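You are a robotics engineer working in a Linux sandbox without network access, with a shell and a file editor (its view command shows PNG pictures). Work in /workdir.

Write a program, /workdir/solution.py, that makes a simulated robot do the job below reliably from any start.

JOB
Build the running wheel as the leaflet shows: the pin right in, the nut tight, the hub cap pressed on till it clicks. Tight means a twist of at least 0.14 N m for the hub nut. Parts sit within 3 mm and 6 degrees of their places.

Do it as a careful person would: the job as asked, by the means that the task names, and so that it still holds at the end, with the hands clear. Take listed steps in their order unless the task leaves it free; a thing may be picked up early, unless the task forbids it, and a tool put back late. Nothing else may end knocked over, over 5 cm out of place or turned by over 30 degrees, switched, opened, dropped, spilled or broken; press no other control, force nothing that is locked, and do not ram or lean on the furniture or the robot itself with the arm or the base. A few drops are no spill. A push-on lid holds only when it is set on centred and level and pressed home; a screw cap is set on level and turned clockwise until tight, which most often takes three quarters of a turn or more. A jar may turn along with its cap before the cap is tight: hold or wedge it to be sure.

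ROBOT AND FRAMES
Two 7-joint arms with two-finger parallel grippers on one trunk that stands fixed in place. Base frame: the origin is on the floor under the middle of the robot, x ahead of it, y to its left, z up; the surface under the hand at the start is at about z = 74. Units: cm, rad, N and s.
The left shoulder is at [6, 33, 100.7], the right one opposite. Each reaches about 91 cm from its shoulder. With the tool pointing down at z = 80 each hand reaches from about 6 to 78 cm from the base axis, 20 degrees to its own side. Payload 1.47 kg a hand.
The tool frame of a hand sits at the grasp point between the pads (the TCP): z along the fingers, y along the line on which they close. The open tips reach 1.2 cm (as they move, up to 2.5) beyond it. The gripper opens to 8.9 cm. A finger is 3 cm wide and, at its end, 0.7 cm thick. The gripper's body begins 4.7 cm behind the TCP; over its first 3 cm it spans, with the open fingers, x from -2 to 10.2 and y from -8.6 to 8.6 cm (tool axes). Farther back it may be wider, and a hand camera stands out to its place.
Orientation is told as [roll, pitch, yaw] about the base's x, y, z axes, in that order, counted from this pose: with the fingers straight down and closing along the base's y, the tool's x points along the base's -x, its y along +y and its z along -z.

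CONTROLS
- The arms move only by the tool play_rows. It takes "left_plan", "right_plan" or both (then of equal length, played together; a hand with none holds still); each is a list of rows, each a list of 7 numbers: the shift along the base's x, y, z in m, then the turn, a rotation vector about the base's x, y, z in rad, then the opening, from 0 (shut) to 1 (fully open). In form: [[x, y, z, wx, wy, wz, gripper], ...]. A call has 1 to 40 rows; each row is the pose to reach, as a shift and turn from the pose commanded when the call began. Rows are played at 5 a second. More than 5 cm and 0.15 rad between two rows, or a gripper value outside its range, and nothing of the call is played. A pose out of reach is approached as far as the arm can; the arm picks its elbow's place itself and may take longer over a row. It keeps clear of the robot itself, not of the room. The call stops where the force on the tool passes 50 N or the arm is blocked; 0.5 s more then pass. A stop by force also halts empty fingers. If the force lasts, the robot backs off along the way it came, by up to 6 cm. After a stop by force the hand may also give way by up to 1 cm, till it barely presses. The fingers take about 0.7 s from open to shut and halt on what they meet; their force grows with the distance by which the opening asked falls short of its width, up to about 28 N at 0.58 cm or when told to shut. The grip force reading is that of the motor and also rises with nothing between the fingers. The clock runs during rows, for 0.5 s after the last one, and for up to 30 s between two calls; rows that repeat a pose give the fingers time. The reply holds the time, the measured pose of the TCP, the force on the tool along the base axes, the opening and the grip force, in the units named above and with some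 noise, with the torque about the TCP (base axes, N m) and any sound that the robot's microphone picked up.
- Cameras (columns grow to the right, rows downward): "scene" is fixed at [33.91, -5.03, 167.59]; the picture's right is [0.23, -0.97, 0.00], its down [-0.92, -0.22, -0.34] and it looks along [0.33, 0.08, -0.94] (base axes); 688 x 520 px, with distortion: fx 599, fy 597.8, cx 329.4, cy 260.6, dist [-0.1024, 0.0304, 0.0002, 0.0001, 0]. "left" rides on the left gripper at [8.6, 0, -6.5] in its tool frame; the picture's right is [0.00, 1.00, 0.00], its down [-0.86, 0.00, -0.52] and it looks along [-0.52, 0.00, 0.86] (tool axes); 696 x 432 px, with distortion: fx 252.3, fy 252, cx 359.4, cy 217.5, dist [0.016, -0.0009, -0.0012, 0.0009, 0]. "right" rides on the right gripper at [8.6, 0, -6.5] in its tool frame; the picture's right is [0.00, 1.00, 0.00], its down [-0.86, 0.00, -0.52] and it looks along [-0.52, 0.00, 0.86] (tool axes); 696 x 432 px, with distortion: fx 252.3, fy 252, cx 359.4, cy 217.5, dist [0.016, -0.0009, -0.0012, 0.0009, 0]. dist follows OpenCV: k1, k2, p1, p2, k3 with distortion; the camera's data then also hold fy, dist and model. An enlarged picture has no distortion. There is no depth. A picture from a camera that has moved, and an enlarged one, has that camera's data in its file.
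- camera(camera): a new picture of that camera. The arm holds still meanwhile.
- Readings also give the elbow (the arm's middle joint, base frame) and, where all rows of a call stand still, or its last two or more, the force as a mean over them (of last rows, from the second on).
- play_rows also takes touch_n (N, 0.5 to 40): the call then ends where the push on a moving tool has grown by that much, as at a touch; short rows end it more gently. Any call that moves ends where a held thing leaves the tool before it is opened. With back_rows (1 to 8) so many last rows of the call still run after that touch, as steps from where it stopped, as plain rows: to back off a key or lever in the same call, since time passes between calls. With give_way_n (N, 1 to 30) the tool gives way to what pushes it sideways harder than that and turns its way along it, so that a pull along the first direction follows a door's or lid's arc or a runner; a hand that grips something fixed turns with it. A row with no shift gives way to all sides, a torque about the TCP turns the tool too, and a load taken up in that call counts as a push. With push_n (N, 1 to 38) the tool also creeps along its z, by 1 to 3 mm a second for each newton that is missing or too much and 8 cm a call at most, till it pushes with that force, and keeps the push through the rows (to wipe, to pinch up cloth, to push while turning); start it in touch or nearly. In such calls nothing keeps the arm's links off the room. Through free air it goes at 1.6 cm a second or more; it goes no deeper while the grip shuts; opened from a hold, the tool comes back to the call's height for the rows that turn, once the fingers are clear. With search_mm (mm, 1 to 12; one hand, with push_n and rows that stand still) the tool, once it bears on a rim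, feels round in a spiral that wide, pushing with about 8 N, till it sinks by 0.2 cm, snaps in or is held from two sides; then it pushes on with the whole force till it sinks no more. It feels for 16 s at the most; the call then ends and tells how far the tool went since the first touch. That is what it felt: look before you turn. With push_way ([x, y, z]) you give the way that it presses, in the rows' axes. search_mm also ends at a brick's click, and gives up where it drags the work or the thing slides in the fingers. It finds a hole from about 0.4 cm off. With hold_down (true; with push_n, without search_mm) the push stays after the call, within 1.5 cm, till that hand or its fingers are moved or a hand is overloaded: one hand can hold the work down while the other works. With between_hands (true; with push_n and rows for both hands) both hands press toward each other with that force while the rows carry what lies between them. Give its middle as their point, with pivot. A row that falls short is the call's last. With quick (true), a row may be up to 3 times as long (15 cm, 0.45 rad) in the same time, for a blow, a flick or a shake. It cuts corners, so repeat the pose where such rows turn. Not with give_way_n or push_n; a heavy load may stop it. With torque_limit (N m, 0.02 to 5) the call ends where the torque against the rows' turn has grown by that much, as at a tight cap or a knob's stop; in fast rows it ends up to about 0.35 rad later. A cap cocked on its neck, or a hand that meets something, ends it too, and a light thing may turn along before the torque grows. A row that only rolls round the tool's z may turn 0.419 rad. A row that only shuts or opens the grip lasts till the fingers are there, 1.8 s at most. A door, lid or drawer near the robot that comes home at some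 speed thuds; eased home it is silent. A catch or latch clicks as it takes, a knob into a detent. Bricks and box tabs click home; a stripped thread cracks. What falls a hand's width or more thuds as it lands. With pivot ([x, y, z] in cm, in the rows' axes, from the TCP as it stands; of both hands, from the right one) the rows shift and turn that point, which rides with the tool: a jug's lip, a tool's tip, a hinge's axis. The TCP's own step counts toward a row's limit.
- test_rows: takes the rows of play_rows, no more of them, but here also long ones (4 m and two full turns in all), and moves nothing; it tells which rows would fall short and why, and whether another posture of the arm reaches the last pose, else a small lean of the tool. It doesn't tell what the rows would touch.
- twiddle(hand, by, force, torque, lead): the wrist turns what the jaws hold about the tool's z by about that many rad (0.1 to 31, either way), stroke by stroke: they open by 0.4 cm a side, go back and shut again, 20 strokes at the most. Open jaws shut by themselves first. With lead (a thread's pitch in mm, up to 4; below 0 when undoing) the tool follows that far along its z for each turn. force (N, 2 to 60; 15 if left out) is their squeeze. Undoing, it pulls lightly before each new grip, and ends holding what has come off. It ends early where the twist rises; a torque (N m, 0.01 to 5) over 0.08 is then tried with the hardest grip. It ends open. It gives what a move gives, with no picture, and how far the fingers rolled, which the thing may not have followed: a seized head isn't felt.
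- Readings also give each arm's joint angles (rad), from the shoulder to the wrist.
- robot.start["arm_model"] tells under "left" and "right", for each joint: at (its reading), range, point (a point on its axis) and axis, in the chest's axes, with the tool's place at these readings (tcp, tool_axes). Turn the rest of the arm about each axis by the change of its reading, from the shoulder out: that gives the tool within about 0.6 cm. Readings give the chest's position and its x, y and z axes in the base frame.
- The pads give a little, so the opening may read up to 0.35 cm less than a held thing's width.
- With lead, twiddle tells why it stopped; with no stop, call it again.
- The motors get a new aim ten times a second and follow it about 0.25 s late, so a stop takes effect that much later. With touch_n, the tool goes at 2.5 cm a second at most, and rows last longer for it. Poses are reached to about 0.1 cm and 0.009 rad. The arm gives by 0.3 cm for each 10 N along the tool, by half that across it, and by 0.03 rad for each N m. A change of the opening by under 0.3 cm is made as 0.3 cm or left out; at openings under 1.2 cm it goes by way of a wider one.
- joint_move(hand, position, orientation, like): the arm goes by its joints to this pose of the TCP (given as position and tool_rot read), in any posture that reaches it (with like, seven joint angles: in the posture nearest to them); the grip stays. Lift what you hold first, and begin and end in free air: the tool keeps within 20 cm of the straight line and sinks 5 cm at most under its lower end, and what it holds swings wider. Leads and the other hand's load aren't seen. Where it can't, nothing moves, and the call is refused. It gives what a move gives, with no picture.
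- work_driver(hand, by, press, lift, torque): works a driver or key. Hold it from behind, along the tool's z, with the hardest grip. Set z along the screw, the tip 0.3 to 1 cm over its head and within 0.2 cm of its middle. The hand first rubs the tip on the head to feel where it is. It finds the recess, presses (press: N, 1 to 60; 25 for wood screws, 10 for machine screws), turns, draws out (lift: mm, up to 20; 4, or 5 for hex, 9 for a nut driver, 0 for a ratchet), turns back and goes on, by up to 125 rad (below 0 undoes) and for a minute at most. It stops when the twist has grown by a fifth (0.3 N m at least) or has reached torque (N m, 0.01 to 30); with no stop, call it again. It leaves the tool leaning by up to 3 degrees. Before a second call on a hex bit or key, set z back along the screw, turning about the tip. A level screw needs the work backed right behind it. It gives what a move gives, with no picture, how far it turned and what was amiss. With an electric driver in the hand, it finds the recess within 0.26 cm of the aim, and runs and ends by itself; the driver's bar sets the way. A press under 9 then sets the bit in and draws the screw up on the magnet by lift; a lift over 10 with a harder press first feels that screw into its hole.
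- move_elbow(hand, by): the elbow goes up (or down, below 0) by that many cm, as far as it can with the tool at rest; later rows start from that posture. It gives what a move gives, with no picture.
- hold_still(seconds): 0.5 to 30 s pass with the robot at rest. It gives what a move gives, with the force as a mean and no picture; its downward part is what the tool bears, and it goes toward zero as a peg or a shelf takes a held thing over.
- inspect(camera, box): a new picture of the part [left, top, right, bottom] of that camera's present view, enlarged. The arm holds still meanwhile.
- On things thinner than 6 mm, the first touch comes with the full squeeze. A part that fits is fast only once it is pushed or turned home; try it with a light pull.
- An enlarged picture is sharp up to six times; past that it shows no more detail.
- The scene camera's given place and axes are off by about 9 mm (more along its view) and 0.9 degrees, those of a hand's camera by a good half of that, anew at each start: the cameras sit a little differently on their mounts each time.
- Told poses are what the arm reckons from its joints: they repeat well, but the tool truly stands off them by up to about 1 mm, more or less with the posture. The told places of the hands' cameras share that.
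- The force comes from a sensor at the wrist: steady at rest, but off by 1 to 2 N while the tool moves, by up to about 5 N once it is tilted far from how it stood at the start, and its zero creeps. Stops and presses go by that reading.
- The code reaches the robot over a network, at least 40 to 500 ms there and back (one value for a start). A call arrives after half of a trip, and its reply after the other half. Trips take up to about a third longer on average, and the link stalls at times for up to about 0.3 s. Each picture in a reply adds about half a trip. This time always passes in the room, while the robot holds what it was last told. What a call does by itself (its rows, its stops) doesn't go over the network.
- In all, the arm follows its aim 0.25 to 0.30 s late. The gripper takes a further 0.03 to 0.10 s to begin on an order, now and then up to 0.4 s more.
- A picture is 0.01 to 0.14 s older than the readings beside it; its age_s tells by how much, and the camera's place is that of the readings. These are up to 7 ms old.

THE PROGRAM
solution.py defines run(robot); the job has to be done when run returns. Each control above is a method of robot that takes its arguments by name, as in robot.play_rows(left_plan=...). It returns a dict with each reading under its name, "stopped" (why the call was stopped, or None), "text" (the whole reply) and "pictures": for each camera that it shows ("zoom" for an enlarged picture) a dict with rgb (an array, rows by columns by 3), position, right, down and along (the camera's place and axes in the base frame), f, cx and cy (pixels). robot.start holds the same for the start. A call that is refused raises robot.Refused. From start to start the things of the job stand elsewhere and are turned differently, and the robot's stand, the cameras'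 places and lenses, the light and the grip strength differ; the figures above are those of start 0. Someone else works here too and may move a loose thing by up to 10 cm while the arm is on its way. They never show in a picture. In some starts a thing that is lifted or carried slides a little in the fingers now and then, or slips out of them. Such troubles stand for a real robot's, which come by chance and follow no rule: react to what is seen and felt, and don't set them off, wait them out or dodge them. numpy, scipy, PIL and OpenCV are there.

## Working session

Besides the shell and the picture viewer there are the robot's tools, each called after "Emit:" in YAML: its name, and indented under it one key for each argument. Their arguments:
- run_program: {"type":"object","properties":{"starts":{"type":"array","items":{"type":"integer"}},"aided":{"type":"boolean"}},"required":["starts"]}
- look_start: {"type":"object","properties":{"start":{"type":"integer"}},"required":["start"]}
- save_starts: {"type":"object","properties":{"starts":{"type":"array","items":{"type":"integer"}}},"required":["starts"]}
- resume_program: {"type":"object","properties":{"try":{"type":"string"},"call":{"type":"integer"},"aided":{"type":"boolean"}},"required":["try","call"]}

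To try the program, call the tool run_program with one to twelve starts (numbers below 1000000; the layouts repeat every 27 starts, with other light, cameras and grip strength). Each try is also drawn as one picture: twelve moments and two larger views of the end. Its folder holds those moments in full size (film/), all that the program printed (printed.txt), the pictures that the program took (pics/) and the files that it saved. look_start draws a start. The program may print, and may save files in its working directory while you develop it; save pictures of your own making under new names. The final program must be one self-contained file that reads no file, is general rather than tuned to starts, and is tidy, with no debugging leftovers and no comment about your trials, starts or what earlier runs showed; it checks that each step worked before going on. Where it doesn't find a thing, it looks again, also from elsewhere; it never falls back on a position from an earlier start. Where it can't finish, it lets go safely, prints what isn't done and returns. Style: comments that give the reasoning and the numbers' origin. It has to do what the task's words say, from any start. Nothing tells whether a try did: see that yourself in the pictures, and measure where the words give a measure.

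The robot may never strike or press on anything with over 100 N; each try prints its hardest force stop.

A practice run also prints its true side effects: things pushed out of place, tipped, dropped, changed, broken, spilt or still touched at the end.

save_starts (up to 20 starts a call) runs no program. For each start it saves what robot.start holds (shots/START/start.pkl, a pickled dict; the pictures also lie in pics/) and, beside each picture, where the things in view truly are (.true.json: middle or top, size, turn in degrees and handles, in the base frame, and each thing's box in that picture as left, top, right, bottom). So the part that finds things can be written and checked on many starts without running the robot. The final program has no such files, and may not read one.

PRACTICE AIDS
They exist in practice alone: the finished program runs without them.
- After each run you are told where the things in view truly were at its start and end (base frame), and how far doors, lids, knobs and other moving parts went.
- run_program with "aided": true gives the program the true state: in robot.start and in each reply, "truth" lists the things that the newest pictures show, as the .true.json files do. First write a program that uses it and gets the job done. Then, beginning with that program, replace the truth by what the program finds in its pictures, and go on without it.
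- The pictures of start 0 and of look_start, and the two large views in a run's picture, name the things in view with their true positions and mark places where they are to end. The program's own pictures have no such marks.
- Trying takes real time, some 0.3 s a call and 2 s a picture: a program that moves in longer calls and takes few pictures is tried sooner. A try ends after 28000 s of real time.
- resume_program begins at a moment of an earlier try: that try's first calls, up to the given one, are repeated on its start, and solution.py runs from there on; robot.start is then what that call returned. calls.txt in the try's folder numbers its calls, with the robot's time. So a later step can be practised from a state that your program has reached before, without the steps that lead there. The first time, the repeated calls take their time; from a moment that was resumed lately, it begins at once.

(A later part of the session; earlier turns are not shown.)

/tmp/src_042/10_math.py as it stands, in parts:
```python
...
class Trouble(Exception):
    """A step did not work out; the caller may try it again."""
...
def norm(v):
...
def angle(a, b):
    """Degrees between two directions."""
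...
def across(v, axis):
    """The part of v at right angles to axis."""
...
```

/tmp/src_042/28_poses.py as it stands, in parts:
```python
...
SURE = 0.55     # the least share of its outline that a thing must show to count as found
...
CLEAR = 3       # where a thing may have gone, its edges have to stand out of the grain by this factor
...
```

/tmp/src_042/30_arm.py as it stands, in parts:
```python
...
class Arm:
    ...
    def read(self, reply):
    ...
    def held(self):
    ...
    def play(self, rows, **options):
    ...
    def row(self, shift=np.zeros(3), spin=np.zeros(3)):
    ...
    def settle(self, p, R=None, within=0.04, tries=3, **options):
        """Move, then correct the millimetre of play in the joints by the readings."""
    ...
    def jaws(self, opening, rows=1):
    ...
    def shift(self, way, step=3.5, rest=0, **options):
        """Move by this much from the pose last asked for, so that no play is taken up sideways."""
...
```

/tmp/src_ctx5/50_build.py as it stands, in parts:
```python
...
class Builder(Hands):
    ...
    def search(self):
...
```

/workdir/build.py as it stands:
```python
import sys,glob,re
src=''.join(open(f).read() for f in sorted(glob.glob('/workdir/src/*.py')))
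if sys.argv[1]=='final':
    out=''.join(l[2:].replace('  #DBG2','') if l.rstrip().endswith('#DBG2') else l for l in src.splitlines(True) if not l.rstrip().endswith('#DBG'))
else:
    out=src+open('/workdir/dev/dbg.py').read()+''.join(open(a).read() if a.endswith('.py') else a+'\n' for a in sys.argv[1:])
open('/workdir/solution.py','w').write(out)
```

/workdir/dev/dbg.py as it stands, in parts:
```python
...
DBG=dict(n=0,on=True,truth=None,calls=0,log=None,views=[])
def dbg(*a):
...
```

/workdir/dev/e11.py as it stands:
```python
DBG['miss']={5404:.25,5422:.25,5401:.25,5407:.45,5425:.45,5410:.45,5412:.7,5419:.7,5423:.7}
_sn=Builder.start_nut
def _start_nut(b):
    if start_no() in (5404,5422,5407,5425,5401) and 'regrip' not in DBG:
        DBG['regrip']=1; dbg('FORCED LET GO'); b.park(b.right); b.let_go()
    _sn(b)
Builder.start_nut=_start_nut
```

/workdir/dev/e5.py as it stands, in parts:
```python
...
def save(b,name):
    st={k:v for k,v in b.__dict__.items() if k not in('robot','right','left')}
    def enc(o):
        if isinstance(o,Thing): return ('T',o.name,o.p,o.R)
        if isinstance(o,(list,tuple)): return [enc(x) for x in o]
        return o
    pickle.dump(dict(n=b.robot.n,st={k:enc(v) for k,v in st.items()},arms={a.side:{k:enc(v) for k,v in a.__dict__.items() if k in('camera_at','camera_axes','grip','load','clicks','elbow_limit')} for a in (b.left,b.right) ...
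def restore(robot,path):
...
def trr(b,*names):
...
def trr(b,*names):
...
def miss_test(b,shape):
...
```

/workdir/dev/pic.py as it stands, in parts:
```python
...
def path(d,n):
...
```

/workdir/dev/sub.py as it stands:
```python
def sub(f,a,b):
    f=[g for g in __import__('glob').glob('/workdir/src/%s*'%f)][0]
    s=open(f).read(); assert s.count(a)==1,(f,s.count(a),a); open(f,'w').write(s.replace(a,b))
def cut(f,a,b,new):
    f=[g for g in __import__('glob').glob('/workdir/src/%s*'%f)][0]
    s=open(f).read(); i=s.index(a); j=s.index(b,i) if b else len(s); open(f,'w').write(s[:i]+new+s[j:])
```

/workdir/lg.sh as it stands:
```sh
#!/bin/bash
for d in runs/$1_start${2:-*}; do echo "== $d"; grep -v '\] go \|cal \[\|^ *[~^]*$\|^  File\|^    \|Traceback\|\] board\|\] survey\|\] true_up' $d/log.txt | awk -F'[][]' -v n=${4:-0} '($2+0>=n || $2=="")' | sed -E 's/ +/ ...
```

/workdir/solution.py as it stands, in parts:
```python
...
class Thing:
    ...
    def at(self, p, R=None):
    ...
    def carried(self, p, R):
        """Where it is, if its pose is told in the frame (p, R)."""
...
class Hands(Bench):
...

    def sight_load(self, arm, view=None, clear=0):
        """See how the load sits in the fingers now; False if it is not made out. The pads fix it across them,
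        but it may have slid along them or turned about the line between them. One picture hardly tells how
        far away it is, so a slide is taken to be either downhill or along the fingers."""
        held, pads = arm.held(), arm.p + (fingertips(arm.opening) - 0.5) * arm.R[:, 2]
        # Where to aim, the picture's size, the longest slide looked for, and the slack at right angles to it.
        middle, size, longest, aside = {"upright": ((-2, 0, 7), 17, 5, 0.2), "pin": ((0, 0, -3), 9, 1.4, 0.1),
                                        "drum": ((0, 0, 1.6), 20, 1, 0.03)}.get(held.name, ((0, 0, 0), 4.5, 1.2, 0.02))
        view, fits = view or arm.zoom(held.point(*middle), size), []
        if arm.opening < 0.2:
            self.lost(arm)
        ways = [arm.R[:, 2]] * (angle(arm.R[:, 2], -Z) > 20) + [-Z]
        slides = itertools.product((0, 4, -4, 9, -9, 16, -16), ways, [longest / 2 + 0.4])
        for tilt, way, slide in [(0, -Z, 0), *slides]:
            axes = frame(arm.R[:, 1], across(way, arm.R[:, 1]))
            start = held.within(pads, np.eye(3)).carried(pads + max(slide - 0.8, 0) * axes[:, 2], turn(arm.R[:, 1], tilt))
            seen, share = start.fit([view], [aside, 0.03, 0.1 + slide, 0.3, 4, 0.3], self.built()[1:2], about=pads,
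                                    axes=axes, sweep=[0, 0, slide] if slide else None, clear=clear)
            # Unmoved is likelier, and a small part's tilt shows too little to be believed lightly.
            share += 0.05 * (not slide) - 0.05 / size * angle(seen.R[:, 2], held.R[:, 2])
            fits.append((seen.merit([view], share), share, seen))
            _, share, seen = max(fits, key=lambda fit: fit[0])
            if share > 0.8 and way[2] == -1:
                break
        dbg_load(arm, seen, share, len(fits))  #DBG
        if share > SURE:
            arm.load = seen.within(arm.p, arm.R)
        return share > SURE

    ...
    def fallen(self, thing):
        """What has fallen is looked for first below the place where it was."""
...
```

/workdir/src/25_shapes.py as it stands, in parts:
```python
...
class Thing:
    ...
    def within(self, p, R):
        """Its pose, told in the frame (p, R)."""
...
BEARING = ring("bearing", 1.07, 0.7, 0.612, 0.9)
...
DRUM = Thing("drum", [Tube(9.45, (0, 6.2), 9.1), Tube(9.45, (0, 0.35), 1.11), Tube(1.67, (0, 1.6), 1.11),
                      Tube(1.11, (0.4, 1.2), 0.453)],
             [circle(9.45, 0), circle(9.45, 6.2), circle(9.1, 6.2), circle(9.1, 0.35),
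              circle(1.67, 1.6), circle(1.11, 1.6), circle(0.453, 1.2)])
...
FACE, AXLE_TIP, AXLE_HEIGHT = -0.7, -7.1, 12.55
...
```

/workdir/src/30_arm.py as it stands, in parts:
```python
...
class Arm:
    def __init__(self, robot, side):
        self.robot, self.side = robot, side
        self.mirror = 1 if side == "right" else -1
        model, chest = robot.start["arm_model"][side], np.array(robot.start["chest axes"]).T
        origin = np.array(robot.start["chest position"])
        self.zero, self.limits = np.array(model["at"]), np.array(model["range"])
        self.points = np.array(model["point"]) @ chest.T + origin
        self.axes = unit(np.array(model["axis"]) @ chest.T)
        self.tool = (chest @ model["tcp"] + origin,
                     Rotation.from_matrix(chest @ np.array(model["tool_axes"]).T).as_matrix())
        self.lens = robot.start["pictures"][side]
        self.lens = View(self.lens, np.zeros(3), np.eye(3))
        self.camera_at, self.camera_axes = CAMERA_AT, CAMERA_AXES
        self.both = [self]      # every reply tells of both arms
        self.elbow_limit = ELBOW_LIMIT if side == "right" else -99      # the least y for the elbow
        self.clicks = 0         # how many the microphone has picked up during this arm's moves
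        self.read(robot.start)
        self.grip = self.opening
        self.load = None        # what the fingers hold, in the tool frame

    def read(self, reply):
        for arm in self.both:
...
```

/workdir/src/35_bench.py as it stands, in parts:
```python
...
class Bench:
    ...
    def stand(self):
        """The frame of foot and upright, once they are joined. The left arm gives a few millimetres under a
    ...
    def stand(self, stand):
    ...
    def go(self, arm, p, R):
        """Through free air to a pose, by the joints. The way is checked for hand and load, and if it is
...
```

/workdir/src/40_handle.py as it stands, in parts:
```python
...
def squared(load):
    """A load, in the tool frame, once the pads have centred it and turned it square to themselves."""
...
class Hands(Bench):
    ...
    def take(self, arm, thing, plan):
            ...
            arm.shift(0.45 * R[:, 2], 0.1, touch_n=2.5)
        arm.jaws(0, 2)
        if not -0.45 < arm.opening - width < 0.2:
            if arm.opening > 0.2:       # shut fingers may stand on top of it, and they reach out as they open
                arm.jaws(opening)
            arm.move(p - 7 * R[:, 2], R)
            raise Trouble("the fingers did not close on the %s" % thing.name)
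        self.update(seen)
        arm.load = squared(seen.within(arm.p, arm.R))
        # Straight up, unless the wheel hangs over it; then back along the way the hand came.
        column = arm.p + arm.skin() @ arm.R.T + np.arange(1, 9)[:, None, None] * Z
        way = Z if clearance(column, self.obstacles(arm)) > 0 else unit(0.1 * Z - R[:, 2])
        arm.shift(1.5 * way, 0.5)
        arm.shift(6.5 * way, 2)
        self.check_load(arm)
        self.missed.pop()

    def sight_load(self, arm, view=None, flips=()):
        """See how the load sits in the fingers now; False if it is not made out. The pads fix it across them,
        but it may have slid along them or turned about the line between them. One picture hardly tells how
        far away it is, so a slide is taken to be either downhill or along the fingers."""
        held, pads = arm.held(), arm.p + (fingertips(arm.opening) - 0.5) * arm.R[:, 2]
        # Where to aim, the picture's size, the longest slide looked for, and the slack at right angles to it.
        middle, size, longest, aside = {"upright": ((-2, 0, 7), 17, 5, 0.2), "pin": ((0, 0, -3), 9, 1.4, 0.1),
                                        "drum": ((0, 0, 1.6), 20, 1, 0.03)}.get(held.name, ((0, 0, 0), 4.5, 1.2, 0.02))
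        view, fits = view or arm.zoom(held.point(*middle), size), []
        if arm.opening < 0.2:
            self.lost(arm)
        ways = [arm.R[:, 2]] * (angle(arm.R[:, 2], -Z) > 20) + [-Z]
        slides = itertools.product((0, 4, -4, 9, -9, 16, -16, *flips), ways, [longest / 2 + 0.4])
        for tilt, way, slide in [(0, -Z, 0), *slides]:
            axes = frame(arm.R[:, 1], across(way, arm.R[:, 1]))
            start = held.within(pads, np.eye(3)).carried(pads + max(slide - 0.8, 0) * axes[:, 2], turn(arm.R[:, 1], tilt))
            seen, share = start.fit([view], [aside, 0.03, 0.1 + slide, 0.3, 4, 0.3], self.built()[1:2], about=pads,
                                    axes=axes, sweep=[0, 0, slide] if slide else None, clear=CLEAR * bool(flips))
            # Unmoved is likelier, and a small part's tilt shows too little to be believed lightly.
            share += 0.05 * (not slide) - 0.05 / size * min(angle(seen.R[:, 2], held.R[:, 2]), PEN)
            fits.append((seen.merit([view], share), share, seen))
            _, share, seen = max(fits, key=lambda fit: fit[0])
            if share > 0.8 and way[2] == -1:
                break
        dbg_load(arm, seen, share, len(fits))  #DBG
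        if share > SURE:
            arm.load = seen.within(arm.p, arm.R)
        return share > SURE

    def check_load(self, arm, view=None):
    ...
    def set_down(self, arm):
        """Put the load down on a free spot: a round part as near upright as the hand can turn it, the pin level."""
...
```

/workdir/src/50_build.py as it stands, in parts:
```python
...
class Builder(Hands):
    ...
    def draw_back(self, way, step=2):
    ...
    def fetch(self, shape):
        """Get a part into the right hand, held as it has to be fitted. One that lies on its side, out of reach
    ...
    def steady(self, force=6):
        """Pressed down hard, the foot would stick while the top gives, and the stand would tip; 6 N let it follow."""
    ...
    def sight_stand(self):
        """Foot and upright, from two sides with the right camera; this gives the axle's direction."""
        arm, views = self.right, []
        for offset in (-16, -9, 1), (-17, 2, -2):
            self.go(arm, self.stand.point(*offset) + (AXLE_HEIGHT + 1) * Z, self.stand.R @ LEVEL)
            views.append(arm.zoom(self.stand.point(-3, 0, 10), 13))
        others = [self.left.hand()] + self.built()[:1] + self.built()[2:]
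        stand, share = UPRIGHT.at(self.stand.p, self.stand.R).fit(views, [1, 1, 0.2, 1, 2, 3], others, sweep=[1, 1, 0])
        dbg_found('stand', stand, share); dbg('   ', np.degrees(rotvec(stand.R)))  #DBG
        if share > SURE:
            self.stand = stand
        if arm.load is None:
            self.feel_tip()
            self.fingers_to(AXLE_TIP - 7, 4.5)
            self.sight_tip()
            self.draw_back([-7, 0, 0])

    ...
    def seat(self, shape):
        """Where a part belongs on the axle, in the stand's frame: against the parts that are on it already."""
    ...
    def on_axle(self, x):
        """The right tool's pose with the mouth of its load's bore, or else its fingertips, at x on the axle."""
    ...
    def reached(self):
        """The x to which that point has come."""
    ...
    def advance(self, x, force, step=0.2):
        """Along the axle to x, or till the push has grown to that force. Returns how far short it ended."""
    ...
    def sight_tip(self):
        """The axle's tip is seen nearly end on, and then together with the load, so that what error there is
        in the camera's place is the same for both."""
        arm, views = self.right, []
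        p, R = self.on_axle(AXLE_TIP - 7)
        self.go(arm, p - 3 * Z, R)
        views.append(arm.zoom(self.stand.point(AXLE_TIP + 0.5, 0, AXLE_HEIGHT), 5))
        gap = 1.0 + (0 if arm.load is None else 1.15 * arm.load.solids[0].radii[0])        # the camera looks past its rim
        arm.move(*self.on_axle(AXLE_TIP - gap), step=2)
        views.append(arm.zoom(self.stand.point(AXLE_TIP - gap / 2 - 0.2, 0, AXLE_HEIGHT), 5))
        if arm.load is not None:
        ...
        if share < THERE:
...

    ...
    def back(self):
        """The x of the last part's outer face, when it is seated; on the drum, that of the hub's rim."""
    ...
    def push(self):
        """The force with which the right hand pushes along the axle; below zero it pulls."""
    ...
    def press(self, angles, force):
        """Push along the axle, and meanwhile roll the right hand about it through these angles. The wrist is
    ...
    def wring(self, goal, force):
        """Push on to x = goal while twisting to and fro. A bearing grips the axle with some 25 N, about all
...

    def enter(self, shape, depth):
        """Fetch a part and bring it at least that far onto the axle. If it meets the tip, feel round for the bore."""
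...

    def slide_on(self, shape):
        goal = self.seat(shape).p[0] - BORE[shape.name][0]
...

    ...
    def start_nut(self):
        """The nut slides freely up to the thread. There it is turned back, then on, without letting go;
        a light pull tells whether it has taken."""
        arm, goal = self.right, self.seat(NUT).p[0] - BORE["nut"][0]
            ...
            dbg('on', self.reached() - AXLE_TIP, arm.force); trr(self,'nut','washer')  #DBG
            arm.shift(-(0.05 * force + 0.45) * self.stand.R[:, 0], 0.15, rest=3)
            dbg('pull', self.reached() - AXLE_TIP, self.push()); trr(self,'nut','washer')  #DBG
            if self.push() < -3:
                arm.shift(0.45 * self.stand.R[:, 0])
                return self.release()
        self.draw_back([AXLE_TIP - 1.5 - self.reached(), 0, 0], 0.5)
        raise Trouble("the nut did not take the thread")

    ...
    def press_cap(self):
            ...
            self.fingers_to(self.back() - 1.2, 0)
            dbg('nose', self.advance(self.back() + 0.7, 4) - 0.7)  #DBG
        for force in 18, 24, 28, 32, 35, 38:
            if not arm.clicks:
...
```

```bash
cd /workdir; cp -r src /tmp/src_ctx11_start; python3 - <<'E'
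import sys; sys.path.insert(0,'dev')
from sub import sub, cut
sub('40',"def sight_load(self, arm, view=None, flips=()):","def sight_load(self, arm, view=None, clear=0):")
sub('40',"(0, 4, -4, 9, -9, 16, -16, *flips)","(0, 4, -4, 9, -9, 16, -16)")
sub('40',"clear=CLEAR * bool(flips))","clear=clear)")
sub('40',"min(angle(seen.R[:, 2], held.R[:, 2]), PEN)","angle(seen.R[:, 2], held.R[:, 2])")
sub('40',"""        if share > SURE:
            arm.load = seen.within(arm.p, arm.R)
        return share > SURE
""","""        if share > SURE:
            arm.load = seen.within(arm.p, arm.R)
        return share > SURE and abs(arm.opening - arm.width) < 0.2      # else it has left the flat of the pads
""")
sub('40',"        arm.load = squared(seen.within(arm.p, arm.R))\n","        arm.load, arm.width = squared(seen.within(arm.p, arm.R)), arm.opening\n")
sub('30',"""        self.load = None        # what the fingers hold, in the tool frame
""","""        self.load = None        # what the fingers hold, in the tool frame
        self.width = 0.0        # the opening at which they took it
""")
s=open('src/50_build.py').read()
a=s.index("    def enter(self, shape, depth):"); b=s.index("    def slide_on(self, shape):")
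s=s[:a]+'''    def ease(self):
        """Take back the push on the axle; both arms together give 0.05 cm for each newton."""
        if self.push() > 4:
            self.draw_back([-0.05 * self.push(), 0, 0])

    def is_fast(self, force):
        """Take back a push of that force, and pull lightly to tell whether the load has taken hold of the axle."""
        arm, along = self.right, self.stand.R[:, 0]
        arm.shift(-(0.05 * force + 0.45) * along, 0.15, rest=3)
        dbg('pull', self.reached() - AXLE_TIP, self.push()); trr(self,'nut','bearing','washer')  #DBG
        if self.push() > -3:
            return False
        arm.shift(0.45 * along)
        return True

    def feel_on(self, goal):
        """From the axle's chamfer a plain push slides a loose part on; from further off it takes a search."""
        arm, along = self.right, self.stand.R[:, 0]
        for remedy in (lambda: self.press([0] * 8, 7),
                       lambda: arm.play([arm.row()] * 2, push_n=max(8 - self.idle, 3), search_mm=4, push_way=along.tolist())):
            remedy()
            self.ease()
            dbg('remedy', self.reached() - AXLE_TIP, arm.force, across(arm.p - self.on_axle(0)[0], along))  #DBG
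            # The hand also gets on where the part slides back in the fingers, or passes beside the axle.
            if not self.sight_load(arm, clear=CLEAR):
                break
            if self.reached() > goal:
                return norm(across(arm.p - self.on_axle(0)[0], along)) < 0.7
        return False

    def wring_on(self, goal):
        """A bearing that misses the tip flips over in the fingers, which hardly shows in a picture."""
        for force in 15, 21:
            if self.reached() < goal:
                self.wring(goal, force)
        self.sight_load(self.right, clear=CLEAR)
        return self.reached() > AXLE_TIP + 0.5 and self.is_fast(max(self.push(), 0))

    def enter(self, shape, depth):
        """Fetch a part and bring it at least that far onto the axle."""
        arm, goal = self.right, AXLE_TIP + depth
        self.fetch(shape)
        self.steady()
        if shape is DRUM:       # it hides the tip, which was sighted when the left hand took hold
            self.go(arm, *self.on_axle(AXLE_TIP - 4))
            self.check_load(arm)
        else:
            self.sight_tip()
        arm.settle(*self.on_axle(AXLE_TIP - 0.5), step=0.5)
        self.idle, start = arm.force @ self.stand.R[:, 0], arm.p
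        save(self, 's_%s%d' % (shape.name, len(self.joined)))  #DBG
        miss_test(self, shape)  #DBG
        self.advance(goal + 0.5, 4)
        if self.reached() > goal and arm.opening > 0.2 or (self.wring_on if shape is BEARING else self.feel_on)(goal):
            return
        self.draw_back([(start - arm.p) @ self.stand.R[:, 0] - 1.5, 0, 0], 0.5)
        if shape is BEARING:
            self.draw_back([-6, 0, 0])
            self.set_down(arm)
        raise Trouble("the %s did not go on the axle" % shape.name)

    def release(self):
        """Let go of the part on the axle. If the hand springs aside, a finger would drag the part off again."""
        arm = self.right
        self.ease()
        self.joined.append(self.seat(arm.load))
        arm.load, before = None, arm.p
        arm.jaws(arm.opening + 1.8, 2)
        sprung = across(arm.p - before, self.stand.R[:, 0])
        dbg('sprung', sprung)  #DBG
        if norm(sprung) > 0.3:
            arm.shift(-sprung)

'''+s[b:]
open('src/50_build.py','w').write(s)
sub('50',"""            arm.shift(-(0.05 * force + 0.45) * self.stand.R[:, 0], 0.15, rest=3)
            dbg('pull', self.reached() - AXLE_TIP, self.push()); trr(self,'nut','washer')  #DBG
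            if self.push() < -3:
                arm.shift(0.45 * self.stand.R[:, 0])
                return self.release()
""","""            if self.is_fast(force):
                return self.release()
""")
sub('50','''        """The nut slides freely up to the thread. There it is turned back, then on, without letting go;
        a light pull tells whether it has taken."""''','''        """The nut slides freely up to the thread. There it is turned back, then on, without letting go."""''')
sub('50',"""        self.go(arm, p - 3 * Z, R)
""","""        try:
            self.go(arm, p - 3 * Z, R)
        except NoWay:       # the drum may lie in the way there
            self.go(arm, p, R)
""")
sub('50',"""            dbg('nose', self.advance(self.back() + 0.7, 4) - 0.7)  #DBG
""","""            nose = self.advance(self.back() + 0.7, 4) - 0.7
            dbg('nose', nose)  #DBG
""")
E
grep -h '\] nose' runs/0*/log.txt | awk '{printf "%s ",$3}'; echo; grep -B3 -A12 'nose -0.[3-9]' runs/044*/log.txt | cut -c1-220 | head -40
```

```text
-0.13 -0.28 -0.45 -0.57 -0.66 -0.67 -0.06 -0.18 -0.38 -0.50 -0.62 -0.11 -0.30 -0.47 -0.56 -0.62 -0.74 0.04 -0.12 -0.31 -0.49 -0.63 -0.74 -0.09 0.03 -0.06 -0.02 0.00 -0.00 0.02 0.02 -0.68 -0.72 -0.74 -0.67 -0.70 -0.80 -0.69 -0.73 -0.79 -0.75 
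runs/044_start5401/log.txt-[809] cap 24 0.83 [-20.4   -5.71   7.71] [70.15  9.44 90.97] [13.47  0.6   5.33] 0
runs/044_start5401/log.txt-[810]    T upright [65.4, 9.4, 83.4] -91.0 88 ; nut [63.4, 9.6, 88.7] 87.0 88 ; cap [57.0, 9.9, 89.1] 89.0 86
runs/044_start5401/log.txt-[816] advance -7.00 4 short 0.02 [ 1.3  0.8 -1. ]
runs/044_start5401/log.txt:[816] nose -0.68
runs/044_start5401/log.txt-[817] press 18 0.74 [-13.22  -3.92   4.02] [69.94  9.42 90.89] [8.61 0.84 5.  ] 0
runs/044_start5401/log.txt-[818]    T upright [65.3, 9.5, 83.2] -91.0 89 ; nut [63.1, 9.6, 88.6] 88.0 89
runs/044_start5401/log.txt-[819] press 24 0.80 [-20.94  -5.98   7.12] [70.15  9.54 90.93] [13.83  1.09  5.26] 0
runs/044_start5401/log.txt-[820]    T upright [65.5, 9.6, 83.3] -92.0 88 ; nut [63.4, 9.7, 88.7] 87.0 88
runs/044_start5401/log.txt-[821] press 28 0.81 [-25.13  -6.58   9.05] [70.28  9.61 90.92] [16.61  1.52  5.69] 0
runs/044_start5401/log.txt-[822]    T upright [65.6, 9.7, 83.3] -92.0 88 ; nut [63.5, 9.8, 88.7] 87.0 88
runs/044_start5401/log.txt-[823] press 32 0.86 [-29.17  -7.14  10.29] [70.42  9.68 90.95] [19.78  1.73  5.39] 0
runs/044_start5401/log.txt-[824]    T upright [65.8, 9.8, 83.4] -93.0 88 ; nut [63.7, 10.0, 88.7] 86.0 88
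runs/044_start5401/log.txt-[825] press 35 0.88 [-32.21  -7.12  10.89] [70.55  9.75 90.96] [22.41  1.67  5.28] 0
runs/044_start5401/log.txt-[826]    T upright [65.9, 9.9, 83.4] -93.0 88 ; nut [63.9, 10.1, 88.7] 85.0 88
runs/044_start5401/log.txt-[827] press 38 0.88 [-35.1   -7.02  11.57] [70.67  9.81 90.97] [24.74  2.2   5.5 ] 0
runs/044_start5401/log.txt-[828]    T upright [66.1, 10.0, 83.4] -94.0 88 ; nut [64.0, 10.2, 88.7] 85.0 88
runs/044_start5401/log.txt-[834] TROUBLE the cap did not click
runs/044_start5401/log.txt-[839] advance -7.00 4 short -0.02 [ 1.5  0.4 -1.3]
runs/044_start5401/log.txt:[839] nose -0.72
runs/044_start5401/log.txt-[840] press 18 1.09 [-11.91  -2.72   3.62] [70.17  9.71 90.85] [10.49  3.24  5.45] 0
runs/044_start5401/log.txt-[841]    T upright [66.0, 10.0, 83.2] -94.0 90 ; nut [63.7, 10.1, 88.5] 86.0 90
runs/044_start5401/log.txt-[842] press 24 1.14 [-21.36  -5.72   7.03] [70.26  9.79 90.84] [14.61  3.96  5.09] 0
runs/044_start5401/log.txt-[843]    T upright [66.1, 10.0, 83.2] -94.0 90 ; nut [63.8, 10.2, 88.5] 86.0 90
runs/044_start5401/log.txt-[844] press 28 1.12 [-25.65  -7.13   8.55] [70.4   9.83 90.85] [17.76  4.15  5.72] 0
runs/044_start5401/log.txt-[845]    T upright [66.2, 10.1, 83.2] -94.0 89 ; nut [64.0, 10.3, 88.5] 85.0 89
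runs/044_start5401/log.txt-[846] press 32 1.17 [-29.47  -7.95   9.96] [70.47  9.9  90.82] [20.64  4.23  5.38] 0
runs/044_start5401/log.txt-[847]    T upright [66.3, 10.2, 83.2] -94.0 89 ; nut [64.1, 10.4, 88.5] 85.0 89
runs/044_start5401/log.txt-[848] press 35 1.17 [-32.33  -7.86  10.53] [70.6   9.95 90.84] [22.87  4.12  5.34] 0
runs/044_start5401/log.txt-[849]    T upright [66.4, 10.2, 83.2] -95.0 89 ; nut [64.2, 10.4, 88.5] 85.0 89
runs/044_start5401/log.txt-[850] press 38 1.18 [-35.79  -8.57  11.45] [70.7  10.03 90.84] [25.15  4.27  5.56] 0
runs/044_start5401/log.txt-[851]    T upright [66.5, 10.3, 83.2] -95.0 89 ; nut [64.3, 10.6, 88.5] 84.0 89
runs/044_start5401/log.txt-[857] TROUBLE the cap did not click
runs/044_start5401/log.txt-[863] advance -7.00 4 short -0.04 [ 1.3  0.5 -0.6]
runs/044_start5401/log.txt:[863] nose -0.74
runs/044_start5401/log.txt-[864] press 18 1.31 [-11.71  -2.59   3.63] [70.14  9.81 90.79] [10.38  3.68  5.04] 0
runs/044_start5401/log.txt-[865]    T upright [66.2, 10.1, 83.2] -95.0 90 ; nut [63.9, 10.3, 88.5] 85.0 90
runs/044_start5401/log.txt-[866] press 24 1.32 [-21.27  -4.99   6.88] [70.28  9.84 90.79] [14.64  4.56  5.57] 0
runs/044_start5401/log.txt-[867]    T upright [66.3, 10.2, 83.2] -95.0 90 ; nut [64.1, 10.3, 88.5] 85.0 90
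runs/044_start5401/log.txt-[868] press 28 1.33 [-26.06  -6.5    8.6 ] [70.38  9.91 90.79] [18.34  4.15  5.26] 0
runs/044_start5401/log.txt-[869]    T upright [66.4, 10.2, 83.2] -95.0 90 ; nut [64.2, 10.4, 88.5] 85.0 90
```

```bash
cd /workdir; python3 - <<'E'
import sys; sys.path.insert(0,'dev')
from sub import sub, cut
sub('50',"""            nose = self.advance(self.back() + 0.7, 4) - 0.7
            dbg('nose', nose)  #DBG
""","""            if self.advance(self.back() + 0.7, 4) < 0.25:       # the bare axle ends 0.8 cm further on
                self.draw_back([-9, 0, 0], 1.5)
                self.fallen_off()
""")
sub('50',"""            if share < SURE:
                self.joined.pop()
                self.fallen(part.at(part.p - 5 * self.stand.R[:, 0]))
""","""            if share < SURE:
                self.fallen_off()
""")
sub('50',"""    def push_home(self):
""","""    def fallen_off(self):
        part = self.joined.pop()
        self.fallen(part.at(part.p - 5 * X).carried(self.stand.p, self.stand.R))

    def push_home(self):
""")
sub('50',"""        arm, along = self.right, self.stand.R[:, 0]
        for remedy in (lambda: self.press([0] * 8, 7),
                       lambda: arm.play([arm.row()] * 2, push_n=max(8 - self.idle, 3), search_mm=4, push_way=along.tolist())):
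            remedy()
            self.ease()
""","""        arm, along = self.right, self.stand.R[:, 0]
        for rows, search in (8, {}), (2, {"search_mm": 4}):
            arm.play([arm.row()] * rows, push_n=max(7.5 - self.idle, 3), push_way=along.tolist(), **search)
            self.ease()
""")
E
sed -i 's/^DBG\[.miss.\]=.*/DBG["miss"]={5404:.25,5422:.25,5401:.25,5407:.45,5425:.45,5412:.7}/' dev/e11.py
python3 build.py dev/e5.py dev/e11.py && python3 -c "import ast;ast.parse(open('solution.py').read())"; grep -n "def restore" -A8 dev/e5.py | head -3; sed -i "s/'grip','load','clicks'/'grip','load','width','clicks'/" dev/e5.py; grep -n "SURE =\|CLEAR =\|FAIR\b.*=" src/*.py | head
```

```text
12:def restore(robot,path):
13-    S=pickle.load(open(path,'rb')); shapes={t.name:t for t in [WASHER,SPACER,BEARING,NUT,CAP,PIN,DRUM,UPRIGHT,FOOT,STAND,TABLE,BOARD,FIXTURES]+KEEP_OUT}
14-    def dec(o):
src/28_poses.py:5:SURE = 0.55     # the least share of its outline that a thing must show to count as found
src/28_poses.py:6:FAIR = 0.47     # the same for a second look, and for wood that is seen against wood
src/28_poses.py:8:CLEAR = 3       # where a thing may have gone, its edges have to stand out of the grain by this factor
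```

```bash
cd /workdir; python3 build.py dev/e5.py dev/e11.py; cat dev/e11.py
```

```text
DBG["miss"]={5404:.25,5422:.25,5401:.25,5407:.45,5425:.45,5412:.7}
_sn=Builder.start_nut
def _start_nut(b):
    if start_no() in (5404,5422,5407,5425,5401) and 'regrip' not in DBG:
        DBG['regrip']=1; dbg('FORCED LET GO'); b.park(b.right); b.let_go()
    _sn(b)
Builder.start_nut=_start_nut
```

Emit:
run_program:
  starts: [5404,5422,5401,5407,5425,5412]
  aided: true

```text
start 5404: the program ran to its end; ended at 1088 s after 731 calls; force stops 0; side effects: none; picture: runs/045_start5404/film.png
truly, at the start (base frame, cm): wheel upright middle [63.7, -9.2, 79.8], turned -90.0 degrees; locking pin middle [51.8, -11.3, 76.1], turned -90.0 degrees; nylon washer middle [70.5, -17.2, 75.9], turned -90.0 degrees; nylon washer middle [70.5, -23.7, 75.9], turned -90.0 degrees; axle spacer middle [74.7, 0.2, 75.5], turned 60.0 degrees; ball bearing middle [64.5, -17.2, 76.0], turned -90.0 degrees; ball bearing middle [64.5, -23.7, 76.0], turned -90.0 degrees; wheel drum middle [67.1, 24.8, 78.0], turned -13.0 degrees; hub nut middle [56.9, -25.4, 75.6], turned -4.0 degrees; hub cap middle [44.9, -23.8, 74.8], turned 96.0 degrees; wheel foot middle [64.0, 4.3, 77.1], turned -90.0 degrees; running wheel work board middle [63.0, 4.3, 75.1], turned -90.0 degrees
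truly, at the end (base frame, cm): wheel upright middle [64.2, 3.9, 83.2], turned -89.0 degrees; locking pin middle [67.5, 2.9, 77.7], turned -88.0 degrees; nylon washer middle [65.1, 4.0, 88.4], turned -88.0 degrees; nylon washer middle [70.9, -23.5, 75.9], turned -90.0 degrees; axle spacer middle [64.3, 3.9, 88.4], turned -89.0 degrees; ball bearing middle [42.7, -9.8, 74.3], turned -164.0 degrees; ball bearing middle [64.9, -23.5, 76.0], turned -90.0 degrees; wheel drum middle [67.4, 25.0, 78.0], turned -13.0 degrees; hub nut middle [57.3, -25.2, 75.6], turned -4.0 degrees; hub cap middle [44.9, -23.8, 74.8], turned 96.0 degrees; wheel foot middle [63.4, 3.9, 77.1], turned -89.0 degrees; running wheel work board middle [63.3, 4.5, 75.1], turned -90.0 degrees
Stopped: the bearing did not go on the axle. Not done: the bearing on the axle; the drum on the axle; the bearing on the axle; the washer on the axle; the nut tight; the hub cap clicked on.

start 5422: the program ran to its end; ended at 1658 s after 798 calls; force stops 0; side effects: none; picture: runs/045_start5422/film.png
truly, at the start (base frame, cm): wheel upright middle [68.7, -4.2, 79.8], turned -90.0 degrees; locking pin middle [50.9, -6.9, 74.6], turned -109.0 degrees; nylon washer middle [75.5, -12.2, 75.9], turned -90.0 degrees; nylon washer middle [75.5, -18.7, 75.9], turned -90.0 degrees; axle spacer middle [81.3, -2.4, 75.5], turned -15.0 degrees; ball bearing middle [69.5, -12.2, 76.0], turned -90.0 degrees; ball bearing middle [69.5, -18.7, 76.0], turned -90.0 degrees; wheel drum middle [63.8, 30.5, 78.0], turned 168.0 degrees; hub nut middle [71.3, -23.3, 75.6], turned 136.0 degrees; hub cap middle [57.7, -23.9, 75.7], turned -125.0 degrees
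truly, at the end (base frame, cm): wheel upright middle [69.0, 9.7, 83.1], turned -92.0 degrees; locking pin middle [72.2, 8.5, 77.7], turned -92.0 degrees; nylon washer middle [71.2, 9.7, 88.5], turned -91.0 degrees; nylon washer middle [67.5, 9.7, 88.4], turned -91.0 degrees; axle spacer middle [70.4, 9.7, 88.5], turned -93.0 degrees; ball bearing middle [68.2, 9.7, 88.4], turned -92.0 degrees; wheel drum middle [66.5, 9.8, 88.3], turned 87.0 degrees; hub nut middle [66.6, 9.8, 88.4], turned -92.0 degrees; hub cap middle [65.1, 9.8, 88.4], turned -90.0 degrees

start 5401: the program ran to its end; ended at 1263 s after 761 calls; force stops 0; side effects: none; picture: runs/045_start5401/film.png
truly, at the start (base frame, cm): wheel upright middle [63.7, -4.2, 79.8], turned -90.0 degrees; locking pin middle [51.8, -6.3, 76.1], turned -90.0 degrees; nylon washer middle [70.5, -12.2, 75.9], turned -90.0 degrees; nylon washer middle [70.5, -18.7, 75.9], turned -90.0 degrees; axle spacer middle [74.5, 4.0, 75.5], turned 124.0 degrees; ball bearing middle [64.5, -12.2, 76.0], turned -90.0 degrees; ball bearing middle [64.5, -18.7, 76.0], turned -90.0 degrees; wheel drum middle [58.7, 31.8, 78.0], turned -98.0 degrees; hub nut middle [62.1, -24.2, 75.6], turned 116.0 degrees; hub cap middle [37.2, -15.9, 74.8], turned 125.0 degrees; blue t-shirt middle [73.2, -38.7, 77.5], its own corners (two of the hem, then the upper outer ends) [[65.5, -39.4, 74.5], [72.7, -38.5, 74.5], [78.3, -48.8, 74.5], [67.8, -31.2, 74.5]], the middle of its top edge [81.8, -41.1, 74.9], 20% lying open; laundry basket middle [73.0, -40.0, 78.0], turned -90.0 degrees; running wheel work board middle [63.0, 9.3, 75.1], turned -90.0 degrees; wheel foot middle [64.0, 9.3, 77.1], turned -90.0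 degrees
truly, at the end (base frame, cm): wheel upright middle [59.0, 8.9, 83.2], turned -88.0 degrees; locking pin middle [62.3, 7.8, 77.7], turned -88.0 degrees; nylon washer middle [60.1, 8.9, 88.4], turned -88.0 degrees; nylon washer middle [70.7, -18.5, 75.9], turned -90.0 degrees; axle spacer middle [58.4, 8.9, 88.4], turned 92.0 degrees; ball bearing middle [56.1, 8.8, 88.4], turned 111.0 degrees; ball bearing middle [42.6, -4.8, 74.3], turned 105.0 degrees; wheel drum middle [58.9, 32.0, 78.0], turned -98.0 degrees; hub nut middle [62.3, -24.0, 75.6], turned 116.0 degrees; hub cap middle [37.2, -15.9, 74.8], turned 125.0 degrees; wheel foot middle [58.3, 8.8, 77.1], turned -88.0 degrees; blue t-shirt middle [73.2, -38.7, 77.5], its own corners (two of the hem, then the upper outer ends) [[65.5, -39.4, 74.5], [72.7, -38.5, 74.5], [78.3, -48.8, 74.5], [67.8, -31.2, 74.5]], the middle of its top edge [81.8, -41.1, 74.9], 20% lying open
Stopped: neither hand can get at the bearing. Not done: the bearing on the axle; the drum on the axle; the bearing on the axle; the washer on the axle; the nut tight; the hub cap clicked on.

start 5407: the program ran to its end; ended at 1451 s after 858 calls; force stops 0; side effects: none; picture: runs/045_start5407/film.png
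truly, at the start (base frame, cm): wheel upright middle [68.7, -9.2, 79.8], turned -90.0 degrees; locking pin middle [54.5, -16.6, 75.4], turned -33.0 degrees; nylon washer middle [75.5, -17.2, 75.9], turned -90.0 degrees; nylon washer middle [75.5, -23.7, 75.9], turned -90.0 degrees; axle spacer middle [80.6, -9.8, 75.5], turned 67.0 degrees; ball bearing middle [69.5, -17.2, 76.0], turned -90.0 degrees; ball bearing middle [69.5, -23.7, 76.0], turned -90.0 degrees; wheel drum middle [73.1, 26.9, 78.0], turned -167.0 degrees; hub nut middle [62.5, -29.4, 75.6], turned -77.0 degrees; hub cap middle [56.1, -31.6, 74.8], turned 92.0 degrees
truly, at the end (base frame, cm): wheel upright middle [66.9, 4.4, 83.2], turned -91.0 degrees; locking pin middle [70.2, 3.2, 77.7], turned -91.0 degrees; nylon washer middle [69.1, 4.4, 88.5], turned -91.0 degrees; nylon washer middle [65.5, 4.4, 88.4], turned -91.0 degrees; axle spacer middle [68.4, 4.4, 88.5], turned -125.0 degrees; ball bearing middle [67.4, 4.4, 88.4], turned -91.0 degrees; wheel drum middle [64.5, 4.4, 88.3], turned 86.0 degrees; hub nut middle [64.6, 4.4, 88.4], turned -87.0 degrees; hub cap middle [63.0, 4.5, 88.4], turned 112.0 degrees; wheel foot middle [66.2, 4.4, 77.1], turned -91.0 degrees

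start 5425: the program ran to its end; ended at 1477 s after 959 calls; force stops 0; side effects: none; picture: runs/045_start5425/film.png
truly, at the start (base frame, cm): wheel upright middle [68.7, -4.2, 79.8], turned -90.0 degrees; locking pin middle [46.3, -7.8, 74.6], turned -100.0 degrees; nylon washer middle [75.5, -12.2, 75.9], turned -90.0 degrees; nylon washer middle [75.5, -18.7, 75.9], turned -90.0 degrees; axle spacer middle [78.1, 11.5, 75.5], turned 167.0 degrees; ball bearing middle [69.5, -12.2, 76.0], turned -90.0 degrees; ball bearing middle [69.5, -18.7, 76.0], turned -90.0 degrees; wheel drum middle [63.9, 31.3, 78.0], turned -77.0 degrees; hub nut middle [65.0, -18.0, 75.6], turned -118.0 degrees; hub cap middle [51.6, -25.1, 74.8], turned -71.0 degrees; blue t-shirt middle [78.3, -38.7, 77.5], its own corners (two of the hem, then the upper outer ends) [[70.5, -39.4, 74.5], [77.7, -38.4, 74.5], [83.3, -48.8, 74.5], [72.9, -31.1, 74.5]], the middle of its top edge [86.8, -41.1, 74.9], 20% lying open; laundry basket middle [78.0, -40.0, 78.0], turned -90.0 degrees
truly, at the end (base frame, cm): wheel upright middle [69.0, 9.7, 83.1], turned -91.0 degrees; locking pin middle [72.2, 8.5, 77.7], turned -91.0 degrees; nylon washer middle [67.5, 9.7, 88.4], turned -91.0 degrees; ball bearing middle [68.1, 9.7, 88.4], turned -88.0 degrees; wheel drum middle [66.5, 9.7, 88.3], turned -88.0 degrees; hub nut middle [66.6, 9.7, 88.4], turned 89.0 degrees; hub cap middle [65.1, 9.7, 88.4], turned -91.0 degrees

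start 5412: the program ran to its end; ended at 1767 s after 1056 calls; force stops 0; side effects: none; picture: runs/045_start5412/film.png
truly, at the start (base frame, cm): wheel upright middle [63.7, 0.8, 79.8], turned -90.0 degrees; locking pin middle [48.4, -5.1, 75.2], turned 121.0 degrees; nylon washer middle [70.5, -7.2, 75.9], turned -90.0 degrees; nylon washer middle [70.5, -13.7, 75.9], turned -90.0 degrees; axle spacer middle [74.1, 15.9, 75.5], turned 154.0 degrees; ball bearing middle [64.5, -7.2, 76.0], turned -90.0 degrees; ball bearing middle [64.5, -13.7, 76.0], turned -90.0 degrees; wheel drum middle [64.0, 35.8, 78.0], turned -90.0 degrees; hub nut middle [58.5, -13.7, 75.6], turned -90.0 degrees; hub cap middle [38.2, -12.2, 74.8], turned -119.0 degrees; running wheel work board middle [63.0, 14.3, 75.1], turned -90.0 degrees; wheel foot middle [64.0, 14.3, 77.1], turned -90.0 degrees; blue t-shirt middle [73.3, -33.7, 77.5], its own corners (two of the hem, then the upper outer ends) [[65.5, -34.4, 74.5], [72.7, -33.4, 74.5], [78.3, -43.8, 74.5], [67.9, -26.1, 74.5]], the middle of its top edge [81.8, -36.1, 74.9], 20% lying open; laundry basket middle [73.0, -35.0, 78.0], turned -90.0 degrees
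truly, at the end (base frame, cm): wheel upright middle [65.0, 14.2, 83.2], turned -89.0 degrees; locking pin middle [68.3, 13.0, 77.7], turned -89.0 degrees; nylon washer middle [70.6, -7.2, 75.9], turned -90.0 degrees; nylon washer middle [67.2, 14.2, 88.4], turned -88.0 degrees; axle spacer middle [66.4, 14.2, 88.4], turned 91.0 degrees; ball bearing middle [61.1, 14.0, 88.4], turned -65.0 degrees; ball bearing middle [65.5, 14.2, 88.4], turned -88.0 degrees; wheel drum middle [62.2, 14.1, 88.1], turned -82.0 degrees; hub nut middle [58.6, -13.7, 75.6], turned -90.0 degrees; hub cap middle [38.2, -12.2, 74.8], turned -119.0 degrees; blue t-shirt middle [73.3, -33.7, 77.5], its own corners (two of the hem, then the upper outer ends) [[65.5, -34.4, 74.5], [72.7, -33.4, 74.5], [78.3, -43.8, 74.5], [67.9, -26.1, 74.5]], the middle of its top edge [81.8, -36.1, 74.9], 20% lying open; laundry basket middle [73.0, -35.0, 78.0], turned -90.0 degrees
Stopped: the bearing was not found. Not done: the bearing on the axle; the washer on the axle; the nut tight; the hub cap clicked on.
```

```bash
cd /workdir; ./lg.sh 045 5404 170 255 | grep -v 'refused\|examine\|above\|\] grip' | head -70
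```

```text
== runs/045_start5404
[256] load spacer [-0.02 -0.01 2.04] moved [ 0.02 -0.01 -0.02] turned [-0.04 -0.05 -0. ] share 0.93 op 1.56 n 1
[257] remedy 5.97 [-3.64 0.07 -0.47] [0. 0.04 0.08]
[259] load spacer [-0.01 0. 2.04] moved [0. 0.01 0. ] turned [ 0.03 1.15 -0.01] share 0.85 op 1.52 n 1
[260] sprung [-0. 0.06 0.01]
[265] advance -5.80 3 short 1.35 [-0.8 -0.3 -0.4]
[269] advance -1.60 5 short 0.71 [-1.4 -0.3 -0.8]
[269] home spacer 0.01 [69.34 4.38 90.95]
[270] T washer [67.3, 4.3, 88.5] -90.0 90 ; spacer [66.5, 4.3, 88.5] -89.0 90
[273] SEAT spacer 0.82 absent bearing 0.29
[273] SAVED s4
[293] load bearing [-0.02 -0. 1.93] moved [ 0.03 -0. -0.05] turned [ 0.02 0.11 -0. ] share 0.88 op 2.16 n 1
[300] load bearing [-0.02 -0. 1.93] moved [ 0. 0. -0.] turned [-0.02 0.13 -0. ] share 0.91 op 2.16 n 1
[300] tip [ 0.07 0.01 -0.01] 0.77 [61.14 4.28 88.46]
[302] SAVED s_bearing5
[303] FORCED MISS bearing 0.24 0.05
[304] advance -5.50 4 short 1.70 [-0.3 0.1 -0.8]
[305] wring 15 -0.10 0.07 goal 1.10 [-13.7 -1.1 2.1] 2.16 [69.78 4.53 91.03] None
[306] T washer [67.7, 4.5, 88.6] -91.0 88 ; bearing [61.2, 5.0, 88.4] -93.0 91
[307] wring 15 0.07 0.18 goal 1.10 [-15.2 -0.8 1.4] 2.16 [69.83 4.57 91.01] None
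[308] T washer [67.8, 4.5, 88.5] -91.0 88 ; bearing [61.3, 5.0, 88.4] -92.0 94
[309] wring 21 0.18 5.60 goal 1.10 [-18.1 -4.5 -0.4] 2.09 [69.96 4.78 91. ] None
[310] T washer [68.0, 4.7, 88.6] -91.0 88 ; bearing [65.6, 4.8, 87.9] -76.0 179
[312] load bearing [-1.1 0.01 1.94] moved [-1.08 0.01 0.01] turned [-0.02 -0.2 -0.03] share 0.64 op 2.09 n 15
[313] pull 5.56 2.30
[314] T washer [67.4, 4.4, 88.6] -91.0 89 ; bearing [65.0, 4.6, 87.8] -76.0 179
[321] TROUBLE the bearing did not go on the axle
[341] load bearing [-0.95 0. 2.14] moved [ 0.12 0. -0.02] turned [ 0.05 0.77 -0.04] share 1.02 op 2.11 n 1
[363] load bearing [-0.01 0. 2.37] moved [-0.01 0. 0.07] turned [-0.02 0.35 -0. ] share 0.92 op 2.20 n 1
[370] load bearing [-0.01 -0.01 2.37] moved [-0. -0.01 0. ] turned [-0.02 -1.37 -0. ] share 0.91 op 2.20 n 1
[370] tip [0.01 0.03 0.16] 0.67 [61.09 4.26 88.62]
[371] SAVED s_bearing5
[372] advance -5.50 4 short 1.34 [ 0.7 0.7 -1.9]
[373] wring 15 0.26 1.76 goal 1.10 [-12.8 -2.6 2.5] 2.16 [69.63 4.5 90.96] None
[374] T washer [67.6, 4.4, 88.6] -91.0 88 ; bearing [62.7, 4.5, 88.8] 92.0 90
[376] load bearing [ 0.04 -0. 2.35] moved [ 0.05 0. -0.03] turned [ 0.08 0.71 -0.05] share 0.93 op 2.16 n 1
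[377] pull 1.74 -2.52
[378] T washer [67.3, 4.2, 88.5] -90.0 89 ; bearing [62.4, 4.3, 88.6] 92.0 90
[385] TROUBLE the bearing did not go on the axle
[402] load bearing [-0.02 -0. 2.37] moved [ 0.02 -0. 0.02] turned [0.03 0.74 0. ] share 0.87 op 2.20 n 1
[409] load bearing [-0.03 -0.01 2.38] moved [-0.01 -0.01 0. ] turned [-0.01 -1.45 0. ] share 0.94 op 2.20 n 1
[409] tip [-0.03 -0.08 0.08] 0.68 [61.06 4.13 88.7 ]
[412] SAVED s_bearing5
[413] advance -5.50 4 short 1.44 [ 0.2 0.1 -1. ]
[414] wring 15 0.16 1.65 goal 1.10 [-13.3 -2.6 4.2] 2.16 [69.61 4.4 90.92] None
[415] T washer [67.6, 4.3, 88.6] -91.0 87 ; bearing [62.6, 4.3, 88.8] 94.0 89
[417] load bearing [ 0.03 -0. 2.35] moved [ 0.07 0.01 -0.02] turned [-0.11 0.98 -0.03] share 0.92 op 2.16 n 1
[418] pull 1.65 -2.36
[419] T washer [67.2, 4.2, 88.5] -90.0 89 ; bearing [62.2, 4.2, 88.6] 93.0 89
[426] TROUBLE the bearing did not go on the axle
[445] load bearing [-0.04 -0.01 2.38] moved [-0.01 -0.01 0.07] turned [ 0.03 0.44 -0. ] share 0.90 op 2.20 n 1
[452] load bearing [-0.05 -0. 2.38] moved [-0.01 0. 0. ] turned [-0.03 -1.65 -0. ] share 0.91 op 2.20 n 1
[452] tip [-0. -0.06 -0.1 ] 0.73 [61.05 4.06 88.6 ]
[455] SAVED s_bearing5
[456] advance -5.50 4 short 1.33 [ 1.6 1.4 -2.3]
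[457] wring 15 0.27 1.66 goal 1.10 [-12.5 -2. 3.7] 2.20 [69.61 4.41 90.87] None
[458] T washer [67.6, 4.3, 88.6] -90.0 88 ; bearing [62.6, 4.3, 88.8] 95.0 89
[460] load bearing [0.01 0. 2.35] moved [ 0.06 0.01 -0.03] turned [ 0. 0.27 -0.05] share 0.95 op 2.20 n 1
[461] pull 1.62 -2.16
[462] T washer [67.2, 4.2, 88.5] -90.0 89 ; bearing [62.2, 4.1, 88.6] 95.0 89
[469] TROUBLE the bearing did not go on the axle
[487] load bearing [ 0. -0. 2.42] moved [-0.01 -0. 0.05] turned [ 0.04 0.47 -0. ] share 0.87 op 2.20 n 1
[494] load bearing [-0.01 -0.01 2.42] moved [-0.01 -0. 0. ] turned [ 0.03 -1.63 0. ] share 0.92 op 2.20 n 1
[494] tip [-0.04 -0.01 -0.03] 0.77 [61.02 4.09 88.57]
[497] SAVED s_bearing5
[498] advance -5.50 4 short 1.37 [ 0.9 0.9 -1.7]
[499] wring 15 0.23 1.70 goal 1.10 [-12.9 -2.3 3.3] 2.16 [69.61 4.44 90.81] None
[500] T washer [67.5, 4.3, 88.5] -90.0 88 ; bearing [62.5, 4.3, 88.7] -92.0 89
[502] load bearing [ 0.03 -0. 2.39] moved [ 0.04 0.01 -0.03] turned [ 0.11 0.44 -0.03] share 0.94 op 2.16 n 1
[503] pull 1.68 -2.76
```

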